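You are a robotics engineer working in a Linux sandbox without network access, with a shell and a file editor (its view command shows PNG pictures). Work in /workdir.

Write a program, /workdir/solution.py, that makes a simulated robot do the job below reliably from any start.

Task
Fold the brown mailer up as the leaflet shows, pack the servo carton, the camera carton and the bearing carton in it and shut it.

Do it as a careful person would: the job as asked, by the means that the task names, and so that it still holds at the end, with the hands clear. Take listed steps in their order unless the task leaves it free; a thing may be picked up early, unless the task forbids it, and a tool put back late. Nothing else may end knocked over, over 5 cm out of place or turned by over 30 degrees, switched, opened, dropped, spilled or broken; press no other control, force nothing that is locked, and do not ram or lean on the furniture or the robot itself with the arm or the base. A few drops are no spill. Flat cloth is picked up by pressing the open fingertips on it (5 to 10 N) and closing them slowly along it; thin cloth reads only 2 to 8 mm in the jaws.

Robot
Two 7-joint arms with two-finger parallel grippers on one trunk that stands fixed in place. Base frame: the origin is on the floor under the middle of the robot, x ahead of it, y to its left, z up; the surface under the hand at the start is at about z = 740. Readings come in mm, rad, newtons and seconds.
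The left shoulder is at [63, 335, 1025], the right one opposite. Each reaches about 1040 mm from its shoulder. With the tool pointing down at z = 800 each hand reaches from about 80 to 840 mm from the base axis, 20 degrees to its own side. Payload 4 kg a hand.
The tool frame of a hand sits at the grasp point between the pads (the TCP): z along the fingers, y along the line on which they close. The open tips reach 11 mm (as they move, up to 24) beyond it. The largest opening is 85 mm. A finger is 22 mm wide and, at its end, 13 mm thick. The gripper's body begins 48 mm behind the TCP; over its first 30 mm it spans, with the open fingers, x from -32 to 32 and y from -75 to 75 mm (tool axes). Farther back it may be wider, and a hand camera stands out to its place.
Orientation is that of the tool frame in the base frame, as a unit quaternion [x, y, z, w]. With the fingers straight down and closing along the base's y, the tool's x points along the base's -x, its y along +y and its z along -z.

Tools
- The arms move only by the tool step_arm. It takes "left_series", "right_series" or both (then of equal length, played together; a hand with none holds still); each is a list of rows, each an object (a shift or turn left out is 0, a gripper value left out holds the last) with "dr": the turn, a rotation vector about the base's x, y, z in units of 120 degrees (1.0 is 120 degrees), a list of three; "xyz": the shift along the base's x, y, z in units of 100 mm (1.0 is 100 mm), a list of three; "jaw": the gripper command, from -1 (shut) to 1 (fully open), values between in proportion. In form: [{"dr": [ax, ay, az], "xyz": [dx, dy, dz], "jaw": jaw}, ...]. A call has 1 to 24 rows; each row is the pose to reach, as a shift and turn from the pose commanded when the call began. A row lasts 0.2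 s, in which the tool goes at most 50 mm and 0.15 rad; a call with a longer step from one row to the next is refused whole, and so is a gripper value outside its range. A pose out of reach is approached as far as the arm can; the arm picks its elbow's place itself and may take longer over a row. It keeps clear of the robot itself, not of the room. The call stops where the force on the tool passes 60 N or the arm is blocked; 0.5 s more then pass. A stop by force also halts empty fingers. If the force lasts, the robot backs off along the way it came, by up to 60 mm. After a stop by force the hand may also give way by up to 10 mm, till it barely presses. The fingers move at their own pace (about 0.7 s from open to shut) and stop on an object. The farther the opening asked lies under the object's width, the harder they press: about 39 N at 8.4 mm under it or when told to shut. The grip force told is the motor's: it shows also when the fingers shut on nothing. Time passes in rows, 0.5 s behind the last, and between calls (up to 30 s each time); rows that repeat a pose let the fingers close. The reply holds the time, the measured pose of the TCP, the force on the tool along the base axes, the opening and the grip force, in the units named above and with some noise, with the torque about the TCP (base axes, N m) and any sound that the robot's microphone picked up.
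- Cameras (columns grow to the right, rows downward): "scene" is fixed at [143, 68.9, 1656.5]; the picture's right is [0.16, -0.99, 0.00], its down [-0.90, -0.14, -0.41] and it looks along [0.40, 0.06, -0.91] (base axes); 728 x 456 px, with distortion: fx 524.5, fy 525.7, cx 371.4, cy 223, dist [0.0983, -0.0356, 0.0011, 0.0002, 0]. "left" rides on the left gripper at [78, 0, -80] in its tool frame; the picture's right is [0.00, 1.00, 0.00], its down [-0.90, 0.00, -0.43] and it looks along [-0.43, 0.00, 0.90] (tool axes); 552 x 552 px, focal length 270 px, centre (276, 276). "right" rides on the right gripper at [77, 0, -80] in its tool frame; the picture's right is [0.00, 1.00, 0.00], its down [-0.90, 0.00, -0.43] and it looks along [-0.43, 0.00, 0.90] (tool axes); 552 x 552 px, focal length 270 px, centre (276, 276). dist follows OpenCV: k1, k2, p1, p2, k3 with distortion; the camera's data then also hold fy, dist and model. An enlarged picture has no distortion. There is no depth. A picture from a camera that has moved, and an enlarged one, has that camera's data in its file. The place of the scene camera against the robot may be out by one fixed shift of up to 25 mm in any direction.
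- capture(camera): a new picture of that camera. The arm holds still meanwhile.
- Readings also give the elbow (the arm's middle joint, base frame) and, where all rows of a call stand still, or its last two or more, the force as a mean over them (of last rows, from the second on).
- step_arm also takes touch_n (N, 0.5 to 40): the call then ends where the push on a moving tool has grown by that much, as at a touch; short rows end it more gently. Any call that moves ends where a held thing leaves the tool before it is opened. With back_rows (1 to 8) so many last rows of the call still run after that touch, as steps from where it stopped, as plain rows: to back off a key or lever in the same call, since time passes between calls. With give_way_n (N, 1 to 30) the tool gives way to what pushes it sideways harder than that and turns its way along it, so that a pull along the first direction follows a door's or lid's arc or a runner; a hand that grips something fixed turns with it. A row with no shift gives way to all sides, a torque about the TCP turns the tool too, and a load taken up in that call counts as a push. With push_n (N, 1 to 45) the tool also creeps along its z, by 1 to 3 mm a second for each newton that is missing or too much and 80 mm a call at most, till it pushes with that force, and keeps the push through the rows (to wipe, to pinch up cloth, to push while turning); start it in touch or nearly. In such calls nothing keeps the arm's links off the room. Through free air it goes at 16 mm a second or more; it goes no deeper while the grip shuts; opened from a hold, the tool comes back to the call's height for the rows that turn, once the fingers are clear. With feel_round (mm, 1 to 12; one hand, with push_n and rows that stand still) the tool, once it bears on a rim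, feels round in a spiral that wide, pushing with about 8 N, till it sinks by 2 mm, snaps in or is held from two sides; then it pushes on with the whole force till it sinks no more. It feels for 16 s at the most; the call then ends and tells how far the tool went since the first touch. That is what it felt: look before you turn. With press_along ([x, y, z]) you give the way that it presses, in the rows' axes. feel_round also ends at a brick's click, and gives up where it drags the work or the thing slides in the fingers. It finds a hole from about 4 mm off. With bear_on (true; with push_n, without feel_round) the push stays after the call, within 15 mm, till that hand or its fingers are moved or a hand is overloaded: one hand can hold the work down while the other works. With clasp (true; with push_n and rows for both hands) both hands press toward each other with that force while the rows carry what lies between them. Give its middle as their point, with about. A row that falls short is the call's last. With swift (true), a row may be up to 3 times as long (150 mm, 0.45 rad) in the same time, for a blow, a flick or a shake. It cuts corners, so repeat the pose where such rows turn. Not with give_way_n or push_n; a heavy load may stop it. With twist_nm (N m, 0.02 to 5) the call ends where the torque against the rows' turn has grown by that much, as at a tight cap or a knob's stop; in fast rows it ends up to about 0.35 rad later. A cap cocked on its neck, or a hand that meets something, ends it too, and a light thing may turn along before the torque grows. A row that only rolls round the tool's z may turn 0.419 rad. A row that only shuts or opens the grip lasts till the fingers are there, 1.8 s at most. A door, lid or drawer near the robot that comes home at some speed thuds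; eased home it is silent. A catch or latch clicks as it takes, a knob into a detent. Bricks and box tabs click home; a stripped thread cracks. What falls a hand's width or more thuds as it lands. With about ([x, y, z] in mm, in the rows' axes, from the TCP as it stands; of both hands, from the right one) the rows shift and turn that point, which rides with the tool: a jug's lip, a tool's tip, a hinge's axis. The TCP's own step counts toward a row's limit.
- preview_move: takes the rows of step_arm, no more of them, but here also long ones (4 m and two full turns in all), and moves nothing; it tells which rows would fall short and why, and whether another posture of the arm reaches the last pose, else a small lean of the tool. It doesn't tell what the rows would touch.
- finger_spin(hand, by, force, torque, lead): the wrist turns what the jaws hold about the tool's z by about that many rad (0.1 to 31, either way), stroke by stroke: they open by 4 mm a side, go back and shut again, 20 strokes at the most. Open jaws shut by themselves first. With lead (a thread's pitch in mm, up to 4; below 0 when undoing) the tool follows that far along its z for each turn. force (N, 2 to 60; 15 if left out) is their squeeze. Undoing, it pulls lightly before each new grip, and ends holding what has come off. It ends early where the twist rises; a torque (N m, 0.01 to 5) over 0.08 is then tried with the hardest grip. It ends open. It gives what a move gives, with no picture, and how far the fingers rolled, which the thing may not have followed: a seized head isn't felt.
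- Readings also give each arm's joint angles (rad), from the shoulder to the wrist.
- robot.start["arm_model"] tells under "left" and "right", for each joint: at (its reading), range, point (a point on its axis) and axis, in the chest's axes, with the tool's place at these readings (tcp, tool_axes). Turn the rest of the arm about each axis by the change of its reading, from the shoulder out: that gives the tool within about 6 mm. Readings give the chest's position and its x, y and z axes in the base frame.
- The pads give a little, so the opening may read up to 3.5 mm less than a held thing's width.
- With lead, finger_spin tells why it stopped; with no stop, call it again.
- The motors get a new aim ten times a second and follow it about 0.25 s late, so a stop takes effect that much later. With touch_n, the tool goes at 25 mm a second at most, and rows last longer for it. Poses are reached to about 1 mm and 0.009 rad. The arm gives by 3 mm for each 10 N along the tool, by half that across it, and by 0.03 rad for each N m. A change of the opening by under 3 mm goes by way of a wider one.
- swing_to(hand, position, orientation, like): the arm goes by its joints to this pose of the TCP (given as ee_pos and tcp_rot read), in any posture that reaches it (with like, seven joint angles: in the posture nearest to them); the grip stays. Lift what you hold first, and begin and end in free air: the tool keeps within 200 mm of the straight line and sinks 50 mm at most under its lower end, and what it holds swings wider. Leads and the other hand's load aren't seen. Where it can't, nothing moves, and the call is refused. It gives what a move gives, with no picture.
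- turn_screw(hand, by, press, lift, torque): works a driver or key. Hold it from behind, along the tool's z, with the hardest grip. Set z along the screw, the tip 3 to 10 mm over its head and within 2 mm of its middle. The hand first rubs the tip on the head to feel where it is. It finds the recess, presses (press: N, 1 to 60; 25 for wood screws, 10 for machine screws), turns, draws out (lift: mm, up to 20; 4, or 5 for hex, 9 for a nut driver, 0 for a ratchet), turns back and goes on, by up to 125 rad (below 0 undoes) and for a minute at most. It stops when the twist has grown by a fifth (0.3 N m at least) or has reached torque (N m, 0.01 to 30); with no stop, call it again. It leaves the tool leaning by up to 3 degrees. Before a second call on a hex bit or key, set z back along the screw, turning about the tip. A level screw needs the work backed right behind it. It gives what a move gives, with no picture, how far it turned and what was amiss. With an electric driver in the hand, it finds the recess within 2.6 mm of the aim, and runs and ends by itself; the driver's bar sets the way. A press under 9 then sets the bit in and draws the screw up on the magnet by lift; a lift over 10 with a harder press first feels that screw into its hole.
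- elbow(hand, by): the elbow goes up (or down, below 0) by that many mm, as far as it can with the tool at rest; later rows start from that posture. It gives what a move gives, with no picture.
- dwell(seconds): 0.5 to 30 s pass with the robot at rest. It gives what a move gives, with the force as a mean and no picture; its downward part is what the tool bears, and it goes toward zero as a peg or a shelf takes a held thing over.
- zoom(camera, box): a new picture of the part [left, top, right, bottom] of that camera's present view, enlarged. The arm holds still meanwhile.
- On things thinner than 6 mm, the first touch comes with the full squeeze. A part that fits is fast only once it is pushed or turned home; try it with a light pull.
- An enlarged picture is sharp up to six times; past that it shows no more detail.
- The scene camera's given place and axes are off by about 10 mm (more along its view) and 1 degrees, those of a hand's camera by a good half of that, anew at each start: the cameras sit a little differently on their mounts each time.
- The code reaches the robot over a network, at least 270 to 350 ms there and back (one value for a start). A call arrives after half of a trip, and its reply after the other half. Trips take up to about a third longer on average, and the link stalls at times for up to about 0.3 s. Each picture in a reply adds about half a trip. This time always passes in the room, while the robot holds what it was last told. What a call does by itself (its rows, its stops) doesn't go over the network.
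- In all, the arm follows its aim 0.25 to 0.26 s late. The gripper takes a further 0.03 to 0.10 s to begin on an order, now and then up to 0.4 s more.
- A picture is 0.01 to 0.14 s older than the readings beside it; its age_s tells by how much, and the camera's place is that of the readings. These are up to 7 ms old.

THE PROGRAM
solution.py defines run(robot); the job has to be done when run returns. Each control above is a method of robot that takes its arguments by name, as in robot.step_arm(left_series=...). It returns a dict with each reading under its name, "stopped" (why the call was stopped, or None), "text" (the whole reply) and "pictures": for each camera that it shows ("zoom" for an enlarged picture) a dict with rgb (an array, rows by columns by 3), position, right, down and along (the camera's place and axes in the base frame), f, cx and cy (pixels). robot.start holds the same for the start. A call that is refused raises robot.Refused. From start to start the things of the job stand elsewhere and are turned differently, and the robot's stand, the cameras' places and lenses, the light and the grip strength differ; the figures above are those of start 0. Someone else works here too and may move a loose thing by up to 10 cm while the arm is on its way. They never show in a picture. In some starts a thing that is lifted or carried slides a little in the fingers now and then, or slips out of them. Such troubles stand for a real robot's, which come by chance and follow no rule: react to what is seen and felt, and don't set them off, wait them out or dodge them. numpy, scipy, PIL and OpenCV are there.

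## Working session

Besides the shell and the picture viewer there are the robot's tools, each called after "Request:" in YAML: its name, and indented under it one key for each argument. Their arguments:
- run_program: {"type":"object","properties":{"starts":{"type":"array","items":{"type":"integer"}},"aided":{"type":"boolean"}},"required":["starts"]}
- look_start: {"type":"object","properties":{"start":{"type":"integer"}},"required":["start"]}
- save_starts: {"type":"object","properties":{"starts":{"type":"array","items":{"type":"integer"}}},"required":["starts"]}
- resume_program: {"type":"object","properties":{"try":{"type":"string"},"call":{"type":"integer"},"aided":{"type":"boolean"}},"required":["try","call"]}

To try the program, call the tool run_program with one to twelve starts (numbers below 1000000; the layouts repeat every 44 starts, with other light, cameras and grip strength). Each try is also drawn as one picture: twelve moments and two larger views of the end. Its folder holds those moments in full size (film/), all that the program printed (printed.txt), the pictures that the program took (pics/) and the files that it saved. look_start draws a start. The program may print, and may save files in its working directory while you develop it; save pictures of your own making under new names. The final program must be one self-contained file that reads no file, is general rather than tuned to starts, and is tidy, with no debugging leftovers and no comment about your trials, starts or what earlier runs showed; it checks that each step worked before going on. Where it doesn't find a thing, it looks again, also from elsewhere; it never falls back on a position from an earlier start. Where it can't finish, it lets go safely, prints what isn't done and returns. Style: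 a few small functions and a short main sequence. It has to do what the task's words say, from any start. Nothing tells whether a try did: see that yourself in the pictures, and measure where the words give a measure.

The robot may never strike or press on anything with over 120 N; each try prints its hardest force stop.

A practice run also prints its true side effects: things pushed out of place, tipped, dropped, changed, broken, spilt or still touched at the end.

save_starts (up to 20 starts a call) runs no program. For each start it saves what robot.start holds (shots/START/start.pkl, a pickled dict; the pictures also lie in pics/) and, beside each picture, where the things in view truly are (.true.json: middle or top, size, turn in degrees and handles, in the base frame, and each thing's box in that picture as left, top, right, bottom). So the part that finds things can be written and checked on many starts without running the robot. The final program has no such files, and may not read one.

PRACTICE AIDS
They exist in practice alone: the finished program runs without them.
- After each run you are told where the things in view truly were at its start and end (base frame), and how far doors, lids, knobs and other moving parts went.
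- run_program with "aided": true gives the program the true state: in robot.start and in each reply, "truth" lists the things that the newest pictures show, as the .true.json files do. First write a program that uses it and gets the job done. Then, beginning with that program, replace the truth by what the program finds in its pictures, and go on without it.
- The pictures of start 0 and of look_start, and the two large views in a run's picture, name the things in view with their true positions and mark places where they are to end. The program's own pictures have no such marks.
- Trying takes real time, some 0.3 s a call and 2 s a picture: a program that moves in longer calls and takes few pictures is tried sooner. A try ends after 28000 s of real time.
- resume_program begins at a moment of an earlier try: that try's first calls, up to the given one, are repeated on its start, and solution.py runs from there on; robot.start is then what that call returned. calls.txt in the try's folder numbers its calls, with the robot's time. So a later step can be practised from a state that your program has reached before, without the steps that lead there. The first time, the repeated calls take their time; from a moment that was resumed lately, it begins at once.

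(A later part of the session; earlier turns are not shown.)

Request:
run_program:
  starts: [21]
  aided: true

```text
start 21: the program ran to its end; ended at 134 s after 66 calls; force stops 0; side effects: none; picture: runs/018_start21/film.png
truly, at the start (base frame, mm): brown mailer middle [456.0, 126.0, 741.0], turned -92.0 degrees; servo carton middle [515.0, -161.0, 750.0], turned 57.0 degrees; brown mailer inside top [460.0, 126.0, 742.0], turned -92.0 degrees; camera carton middle [593.0, -195.0, 748.0], turned -164.0 degrees; bearing carton middle [414.0, -190.0, 748.0], turned 55.0 degrees; brown mailer left back ear middle [539.0, 230.0, 741.0], turned to 0.0 degrees (shut 90.0, open 0.0); brown mailer back wall middle [538.0, 124.0, 741.0], turned to -0.0 degrees (shut 90.0, open 0.0); brown mailer left outer wall middle [459.0, 244.0, 741.0], turned to -0.0 degrees (shut 90.0, open 0.0); brown mailer left wall top middle [460.0, 277.0, 741.0], turned to -0.0 degrees (shut 90.0, open 0.0); brown mailer left lid wing middle [621.0, 221.0, 741.0], turned to 0.0 degrees (shut 90.0, open 0.0); brown mailer lid middle [618.0, 122.0, 741.0], turned to -0.0 degrees (shut 90.0, open 0.0); blue plug middle [578.0, -385.0, 745.0], turned -90.0 degrees; brown mailer left inner wall middle [461.0, 309.0, 741.0], turned to -0.0 degrees (shut 90.0, open 0.0); brown mailer left front ear middle [379.0, 235.0, 741.0], turned to -0.0 degrees (shut 90.0, open 0.0); blue lead middle [471.0, -415.0, 742.0]; brown mailer front wall middle [375.0, 128.0, 741.0], turned to 0.0 degrees (shut 90.0, open 0.0)
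truly, at the end (base frame, mm): brown mailer middle [457.0, 125.0, 741.0], turned -91.0 degrees; servo carton middle [515.0, -161.0, 750.0], turned 57.0 degrees; brown mailer inside top [461.0, 125.0, 743.0], turned -91.0 degrees; camera carton middle [593.0, -195.0, 748.0], turned -164.0 degrees; bearing carton middle [414.0, -190.0, 748.0], turned 55.0 degrees; brown mailer right back ear middle [534.0, 17.0, 741.0], turned to -0.0 degrees (shut 90.0, open 0.0); brown mailer right lid wing middle [617.0, 22.0, 741.0], turned to 0.0 degrees (shut 90.0, open 0.0); brown mailer back wall middle [539.0, 123.0, 741.0], turned to -0.0 degrees (shut 90.0, open 0.0); brown mailer lid middle [619.0, 121.0, 741.0], turned to 0.0 degrees (shut 90.0, open 0.0); brown mailer right outer wall middle [454.0, 8.0, 741.0], turned to 0.0 degrees (shut 90.0, open 0.0); brown mailer right wall top middle [453.0, -25.0, 741.0], turned to -0.0 degrees (shut 90.0, open 0.0); brown mailer right inner wall middle [452.0, -58.0, 741.0], turned to -0.0 degrees (shut 90.0, open 0.0); brown mailer tuck flap middle [695.0, 119.0, 741.0], turned to -0.0 degrees (shut 90.0, open 0.0); brown mailer left back ear middle [540.0, 230.0, 741.0], turned to 0.0 degrees (shut 90.0, open 0.0); brown mailer right front ear middle [374.0, 21.0, 741.0], turned to 0.0 degrees (shut 90.0, open 0.0); brown mailer left lid wing middle [622.0, 221.0, 741.0], turned to 0.0 degrees (shut 90.0, open 0.0)
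truly, parts that move: brown mailer left back ear turns from 90 (shut) to 0 (open) degrees: 0 at the start, 0 to 0 on the way, 0 at the end; brown mailer back wall turns from 90 (shut) to 0 (open) degrees: -0 at the start, -0 to -0 on the way, -0 at the end; brown mailer left outer wall turns from 90 (shut) to 0 (open) degrees: -0 at the start, -0 to -0 on the way, -0 at the end; brown mailer left wall top turns from 90 (shut) to 0 (open) degrees: -0 at the start, -0 to -0 on the way, -0 at the end; brown mailer left lid wing turns from 90 (shut) to 0 (open) degrees: 0 at the start, 0 to 0 on the way, 0 at the end; brown mailer lid turns from 90 (shut) to 0 (open) degrees: -0 at the start, -0 to -0 on the way, 0 at the end; brown mailer left inner wall turns from 90 (shut) to 0 (open) degrees: -0 at the start, -0 to -0 on the way, -0 at the end; brown mailer left front ear turns from 90 (shut) to 0 (open) degrees: -0 at the start, -0 to -0 on the way, -0 at the end
shut about x 50 n [0.0, 0.764, 0.645] h 23.0 contact [-0.5 24.2  7. ]
shut about x 56 n [0.001, 0.832, 0.555] h 25.8 contact [ 0.2 31.8 -1.2]
shut about x 62 n [-0.003, 0.882, 0.472] h 27.5 contact [-1.6 32.4 -2.3]
shut about x 70 n [0.003, 0.94, 0.341] h 30.4 contact [ 2.7 30.9  3.8]
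shut about x 78 n [0.001, 0.977, 0.211] h 32.7 contact [-1.3 35.4 -9.1]
open about x 70 n [0.002, 0.939, 0.344] h 61.4 contact [  1.5  79.8 -39.5]
open about x 60 n [-0.002, 0.866, 0.5] h 51.6 contact [-3.1 59.7 -0.2]
open about x 45 n [-0.002, 0.707, 0.707] h 45.2 contact [-12.8  51.   12.9]
cam down 50 n [-0.767, -0.002, 0.642] h 24.1 contact [-14.9  -0.7  19.7]
cam down 55 n [-0.818, 0.001, 0.575] h 23.2 contact [-13.6  -4.4  21. ]
cam down 66 n [-0.915, 0.005, 0.403] h 20.2 contact [-15.    0.3  16. ]
cam up 60 n [0.41, 0.158, 0.898] h 70.8 contact [-155.6   96.4  132.8]
cam up 70 n [0.478, 0.193, 0.857] h 88.6 contact [-539.   194.5  360. ]
cam up 76 n [0.556, 0.233, 0.798] h 124.6 contact [254.9 -49.7  -6.8]
cam up 82 n [0.624, 0.269, 0.733] h 149.8 contact [ 430.3 -744.7  111.4]
```

```bash
cd /workdir; ls; ls dev runs; cat dev/lib0.py; cat dev/util.py dev/sheet.py dev/p
```

```text
dev
pics
runs
shots
solution.py
start0
dev:
blank.png
e1.py
e2.py
e3.py
leaf.png
lib0.py
p
rect.png
rect.py
s.png
sheet.py
sheet0.png
sheet1.png
sheet2.png
sheet3.png
summ.py
util.py

runs:
004_start0
005_start0
006_start21
007_start21
008_start21
009_start21
010_start21
011_start21
012_start21
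013_start21
014_start21
015_start21
016_start21
017_start21
018_start21
import numpy as np
from scipy.spatial.transform import Rotation as Rot
np.set_printoptions(precision=1, suppress=True, linewidth=200)
A=np.array
def unit(v):
    v=A(v,float); return v/np.linalg.norm(v)
def frame(z,y):
    z=unit(z); y=A(y,float); y=unit(y-z*(y@z))
    return np.column_stack([np.cross(y,z),y,z])
def rot(axis,deg):
    return Rot.from_rotvec(unit(axis)*np.radians(deg)).as_matrix()
class Rig:
    def __init__(s,robot):
        s.robot=robot; s.last=robot.start
        s.cmd={h:s.pose(h) for h in ('left','right')}
        s.jaw={h:1.0 for h in s.cmd}
        s.truth={}
        s.note(s.last)
    def note(s,r):
        s.last=r
        for t in r.get('truth') or []: s.truth[t['name']]=t
        return r
    def pose(s,h):
        return A(s.last[h+'_ee_pos'],float),Rot.from_quat(s.last[h+'_tcp_rot']).as_matrix()
    def force(s,h): return A(s.last[h+'_wrist_force'])
    def go(s,paths,mm=45,rad=0.14,hold=0,**kw):
        """paths: hand -> list of (p,R[,jaw])"""
        n=max(len(v) for v in paths.values())
        cur={h:s.cmd[h]+(s.jaw[h],) for h in paths}; rows=[]
        for i in range(n):
            nxt={}
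            for h,v in paths.items():
                w=v[min(i,len(v)-1)]
                nxt[h]=(A(w[0],float),w[1],w[2] if len(w)>2 else cur[h][2])
            rv={h:Rot.from_matrix(nxt[h][1]@cur[h][1].T).as_rotvec() for h in paths}
            k=max(int(np.ceil(max(np.linalg.norm(nxt[h][0]-cur[h][0])/mm,np.linalg.norm(rv[h])/rad,1e-6))) for h in paths)
            for j in range(1,k+1):
                rows.append({h:(cur[h][0]+(nxt[h][0]-cur[h][0])*j/k,Rot.from_rotvec(rv[h]*j/k).as_matrix()@cur[h][1],nxt[h][2]) for h in paths})
            cur=nxt
        rows+= [rows[-1]]*hold
        for i in range(0,len(rows),24):
            part=rows[i:i+24]
            args={h+'_series':[{'xyz':((r[h][0]-s.cmd[h][0])/100).tolist(),'dr':(Rot.from_matrix(r[h][1]@s.cmd[h][1].T).as_rotvec()/(2*np.pi/3)).tolist(),'jaw':float(r[h][2])} for r in part] for h in paths}
            r=s.note(s.robot.step_arm(**args,**kw))
            for h in paths:
                s.jaw[h]=part[-1][h][2]
                s.cmd[h]=s.pose(h) if r['stopped'] else part[-1][h][:2]
            if r['stopped']:
                (None if 'as was asked' in r['stopped'] else print('STOP',r['stopped'][:120])); break
        return r
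    def to(s,h,p,R=None,jaw=None,**kw):
        R=s.cmd[h][1] if R is None else R
        return s.go({h:[(p,R,s.jaw[h] if jaw is None else jaw)]},**kw)
    def by(s,h,d,**kw): return s.to(h,s.cmd[h][0]+A(d,float),**kw)
    def show(s,h,tag=''):
        p,R=s.pose(h)
        print(tag,h,'t',s.last['clock'],'p',p,'err',p-s.cmd[h][0],'F',s.force(h),'open',s.last[h+'_opening'])
    def angles(s):
        return {t['name'][13:]:t['now'] for t in s.last.get('truth') or [] if 'now' in t}
    def zoom_at(s,cam,P,half,c=None):
        if c is None:
            c=s.robot.start['pictures']['scene'] if cam=='scene' else s.note(s.robot.capture(camera=cam))['pictures'][cam]
        d=A(P,float)-c['position']; z=d@c['along']
        u=c['cx']+c['f']*(d@c['right'])/z; v=c['cy']+c['f']*(d@c['down'])/z
        H,W=c['rgb'].shape[:2]; u=np.clip(u,half,W-half); v=np.clip(v,half,H-half)
        return s.note(s.robot.zoom(camera=cam,box=[int(u-half),int(v-half),int(u+half),int(v+half)]))
def tip_len(opening): return float(np.interp(opening,[0,20.7,42.7,64.1,85],[24.1,24.1,22,17.9,11.2]))
class Box:
    def __init__(s,c,yaw):
        s.o=A([c[0],c[1],740.]); s.R=rot([0,0,1],yaw)
    def p(s,*v): return s.o+s.R@A(v if len(v)==3 else v[0],float)
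    def d(s,*v): return s.R@A(v if len(v)==3 else v[0],float)
    def f(s,z,y): return s.R@frame(z,y)
    def inv(s,p): return s.R.T@(A(p)-s.o)
def true_box(g):
    m=g.truth['brown mailer']; return Box(m['centre'],m['yaw']+90)
def at(p,R,pt=(0,0,24.1)): return (A(p,float)-R@A(pt,float),R)
import json,glob,numpy as np,cv2
from PIL import Image
def load(path):
    c=json.load(open(path.replace('.png','.json')))
    for k in ('position','right','down','along'): c[k]=np.array(c[k])
    c['rgb']=np.array(Image.open(path).convert('RGB'))
    return c
def proj(c,P):
    d=np.asarray(P,float)-c['position']; z=d@c['along']
    x=(d@c['right'])/z; y=(d@c['down'])/z
    if 'dist' in c:
        k1,k2,p1,p2,k3=c['dist']; r2=x*x+y*y; g=1+k1*r2+k2*r2**2+k3*r2**3
        x,y=x*g+2*p1*x*y+p2*(r2+2*x*x), y*g+p1*(r2+2*y*y)+2*p2*x*y
    return np.stack([c['cx']+c['f']*x, c['cy']+c.get('fy',c['f'])*y],-1)
def rectify(c,o,a,xr,yr,s,z=742):
    xs=np.arange(xr[1],xr[0],-1/s); ys=np.arange(yr[1],yr[0],-1/s)
    X,Y=np.meshgrid(xs,ys,indexing='ij')
    ca,sa=np.cos(a),np.sin(a)
    P=np.stack([o[0]+ca*X-sa*Y,o[1]+sa*X+ca*Y,np.full_like(X,z)],-1)
    uv=(proj(c,P)-.5).astype(np.float32)
    return cv2.remap(c['rgb'],uv[...,0],uv[...,1],cv2.INTER_CUBIC)
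import sys,glob
from PIL import Image,ImageDraw
run=sorted(glob.glob('runs/*'))[-1] if sys.argv[1]=='last' else glob.glob('runs/'+sys.argv[1]+'*')[0]
pat=sys.argv[2] if len(sys.argv)>2 else 'zoom'
cols=int(sys.argv[3]) if len(sys.argv)>3 else 3
sz=int(sys.argv[4]) if len(sys.argv)>4 else 450
f=[p for p in sorted(glob.glob(run+'/pics/*.png')) if any(q in p.split('/')[-1] for q in pat.split(',')) and not p.split('/')[-1].startswith('000')]
if len(sys.argv)>5: f=eval('f['+sys.argv[5]+']')
W=Image.new('RGB',(sz*cols,sz*((len(f)+cols-1)//cols)))
for i,p in enumerate(f):
    im=Image.open(p); im.thumbnail((sz,sz)); ImageDraw.Draw(im).text((3,3),p.split('/')[-1][:-4],fill=(255,255,0)); W.paste(im,((i%cols)*sz,(i//cols)*sz))
W.save('dev/s.png'); print(run,len(f))
#!/bin/bash
r=$(ls -d /workdir/runs/* | sort -V | tail -${1:-1})
for d in $r; do echo "== $d"; cat $d/printed.txt | sed 's/; the commanded pose now lies.*//; s/the force on the tool changed by as much as was asked/touch/' | cut -c1-400; done; date
```

```bash
cd /workdir; cat dev/e2.py; echo ------; cat dev/e1.py; echo; ls shots/21 shots/21/pics; cat shots/21/pics/*scene*.true.json | head -c 5000
```

```text
def run(robot):
    g=Rig(robot); B=true_box(g); g.jaw['right']=-1
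    Rl=B.f([np.sin(.55),0,-np.cos(.55)],[0,1,0])
    def st(tag):
        p,R=g.pose('right'); f=B.R.T@A(g.last.get('right_mean force',[0,0,0])); q=B.inv(p+R@A([-11,0,24])); a=g.angles()
        print(tag,a.get('front wall'),'ear',a.get('left front ear'),a.get('right front ear'),'M %.3f'%((-f[0]*(q[2]-1)-f[2]*(-51-q[0]))/1000))
    def F(x,z): return at(B.p(x,-45,z),Rl,(-11,0,24))
    def arc(a,r=48):
        t=np.radians(a); return F(-51-r*np.cos(t)-np.sin(t),1+r*np.sin(t)-np.cos(t))
    for a,T in ((130,0),(130,0),(130,0),(130,0),(130,10),(130,30),(136,0),(139,0),(142,0),(145,0)):
        g.go({'right':[arc(b) for b in list(np.arange(55,a,10))+[a]]},hold=3); st('  up %d'%a)
        if T: g.note(robot.dwell(seconds=T)); st('  held %d'%T)
        g.go({'right':[arc(b) for b in np.arange(a,54,-15)]}); st('rel')
------
def run(robot):
    g=Rig(robot)
    # the right hand holds still, the left camera looks at it
    Rr=frame([0,0,-1],[1,0,0])
    g.to('right',[480,-150,950],Rr)
    Rl=rot([1,0,0],-64.5)@frame([0,0,-1],[1,0,0])
    Rl=frame(rot([1,0,0],-25.5)@A([0,-1,0]),[1,0,0])
    print(Rl)
    z=unit([0,-np.cos(.445),np.sin(.445)])
    Rl=frame(z,[-1,0,0]); 
    if Rl[2,0]<0: Rl=frame(z,[1,0,0])
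    z=unit([0,-np.cos(.445),-np.sin(.445)])
    for y in ([1,0,0],[-1,0,0]):
        R=frame(z,y); print(R@A([-.43,0,.9]),R@A([78,0,-80]))
    Rl=frame(z,[1,0,0])
    if (Rl@A([-.43,0,.9]))[2]<-.3: Rl=frame(z,[-1,0,0])
    cam=A([480,130,1000])
    g.to('left',cam-Rl@A([78,0,-80]),Rl); g.show('left')
    for jaw in (1,0,-1):
        g.to('right',[480,-150,950],Rr,jaw,hold=4); g.show('right')
        g.zoom_at('left',[480,-150,1010],110)
    g.zoom_at('left',[480,-150,950],46)
    Rr=frame([0,0,-1],[0,1,0])
    g.to('right',[480,-150,950],Rr,-1,hold=4); g.show('right')
    g.zoom_at('left',[480,-150,1050],160)
    g.zoom_at('left',[480,-150,950],46)
    for jaw in (-1,-.5,0,.5,1):
        g.to('right',[350,-90,775],Rr,jaw,hold=4)
        g.by('right',[0,0,-30],mm=2,touch_n=3); g.show('right','touch %s'%jaw)
        g.note(robot.dwell(seconds=.5)); g.show('right')
        g.by('right',[0,0,20])
    print(g.last['text'])

shots/21:
pics
start.pkl

shots/21/pics:
000_left.json
000_left.png
000_left.true.json
000_right.json
000_right.png
000_right.true.json
000_scene.json
000_scene.png
000_scene.true.json
{"time_s": 0.0, "things": [{"name": "brown mailer", "centre": [456.0, 126.0, 741.0], "size": [174.0, 102.0, 2.0], "yaw": -92.0, "tilt": 0, "foot_top_z": [740.0, 742.0], "box": [293, 168, 372, 238]}, {"name": "servo carton", "centre": [515.0, -161.0, 750.0], "size": [56.0, 42.0, 21.0], "yaw": 57.0, "tilt": 0, "foot_top_z": [740.0, 761.0], "box": [428, 227, 455, 255]}, {"name": "brown mailer inside", "top": [460.0, 126.0, 742.0], "size": [132.0, 76.0], "yaw": -92.0}, {"name": "camera carton", "centre": [593.0, -195.0, 748.0], "size": [46.0, 46.0, 16.0], "yaw": -164.0, "tilt": 0, "foot_top_z": [740.0, 756.0], "box": [457, 211, 481, 232]}, {"name": "bearing carton", "centre": [414.0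, -190.0, 748.0], "size": [50.0, 36.0, 16.0], "yaw": 55.0, "tilt": 0, "foot_top_z": [740.0, 756.0], "box": [420, 270, 443, 295]}, {"name": "brown mailer left back ear", "centre": [539.0, 230.0, 741.0], "handles": [[536.0, 247.0, 741.0]], "moves": "turns", "axis": [1.0, -0.03, 0.0], "pivot": [540.0, 208.0, 741.0], "now": 0.0, "shut_open": [90.0, 0.0], "box": [304, 146, 330, 168]}, {"name": "brown mailer back wall", "centre": [538.0, 124.0, 741.0], "moves": "turns", "axis": [-0.03, -1.0, 0.0], "pivot": [507.0, 125.0, 741.0], "now": -0.0, "shut_open": [90.0, 0.0], "box": [317, 151, 384, 204]}, {"name": "brown mailer left outer wall", "centre": [459.0, 244.0, 741.0], "moves": "turns", "axis": [1.0, -0.03, 0.0], "pivot": [458.0, 213.0, 741.0], "now": -0.0, "shut_open": [90.0, 0.0], "box": [274, 156, 316, 201]}, {"name": "brown mailer left wall top", "centre": [460.0, 277.0, 741.0], "moves": "turns", "axis": [1.0, -0.03, 0.0], "pivot": [460.0, 274.0, 741.0], "now": -0.0, "shut_open": [90.0, 0.0], "box": [272, 156, 297, 187]}, {"name": "brown mailer left lid wing", "centre": [621.0, 221.0, 741.0], "handles": [[631.0, 243.0, 741.0]], "moves": "turns", "axis": [1.0, -0.03, 0.0], "pivot": [619.0, 199.0, 741.0], "now": 0.0, "shut_open": [90.0, 0.0], "box": [327, 121, 353, 151]}, {"name": "brown mailer lid", "centre": [618.0, 122.0, 741.0], "moves": "turns", "axis": [-0.03, -1.0, 0.0], "pivot": [568.0, 123.0, 741.0], "now": -0.0, "shut_open": [90.0, 0.0], "box": [333, 123, 403, 184]}, {"name": "blue plug", "centre": [578.0, -385.0, 745.0], "size": [17.0, 10.0, 45.0], "yaw": -90.0, "tilt": 90, "foot_top_z": [740.0, 750.0]}, {"name": "brown mailer left inner wall", "centre": [461.0, 309.0, 741.0], "handles": [[462.0, 331.0, 741.0]], "moves": "turns", "axis": [1.0, -0.03, 0.0], "pivot":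 [460.0, 279.0, 741.0], "now": -0.0, "shut_open": [90.0, 0.0], "box": [255, 144, 295, 185]}, {"name": "brown mailer left front ear", "centre": [379.0, 235.0, 741.0], "handles": [[383.0, 252.0, 741.0]], "moves": "turns", "axis": [1.0, -0.03, 0.0], "pivot": [376.0, 212.0, 741.0], "now": -0.0, "shut_open": [90.0, 0.0], "box": [269, 192, 294, 219]}, {"name": "blue lead", "centre": [471.0, -415.0, 742.0], "corners": [[403.0, -398.0, 742.0], [404.0, -436.0, 742.0], [557.0, -445.0, 745.0], [557.0, -385.0, 745.0]], "top_z": 745.0, "box": [504, 289, 556, 345]}, {"name": "brown mailer front wall", "centre": [375.0, 128.0, 741.0], "moves": "turns", "axis": [0.03, 1.0, 0.0], "pivot": [405.0, 127.0, 741.0], "now": 0.0, "shut_open": [90.0, 0.0], "box": [280, 200, 348, 257]}]}
```

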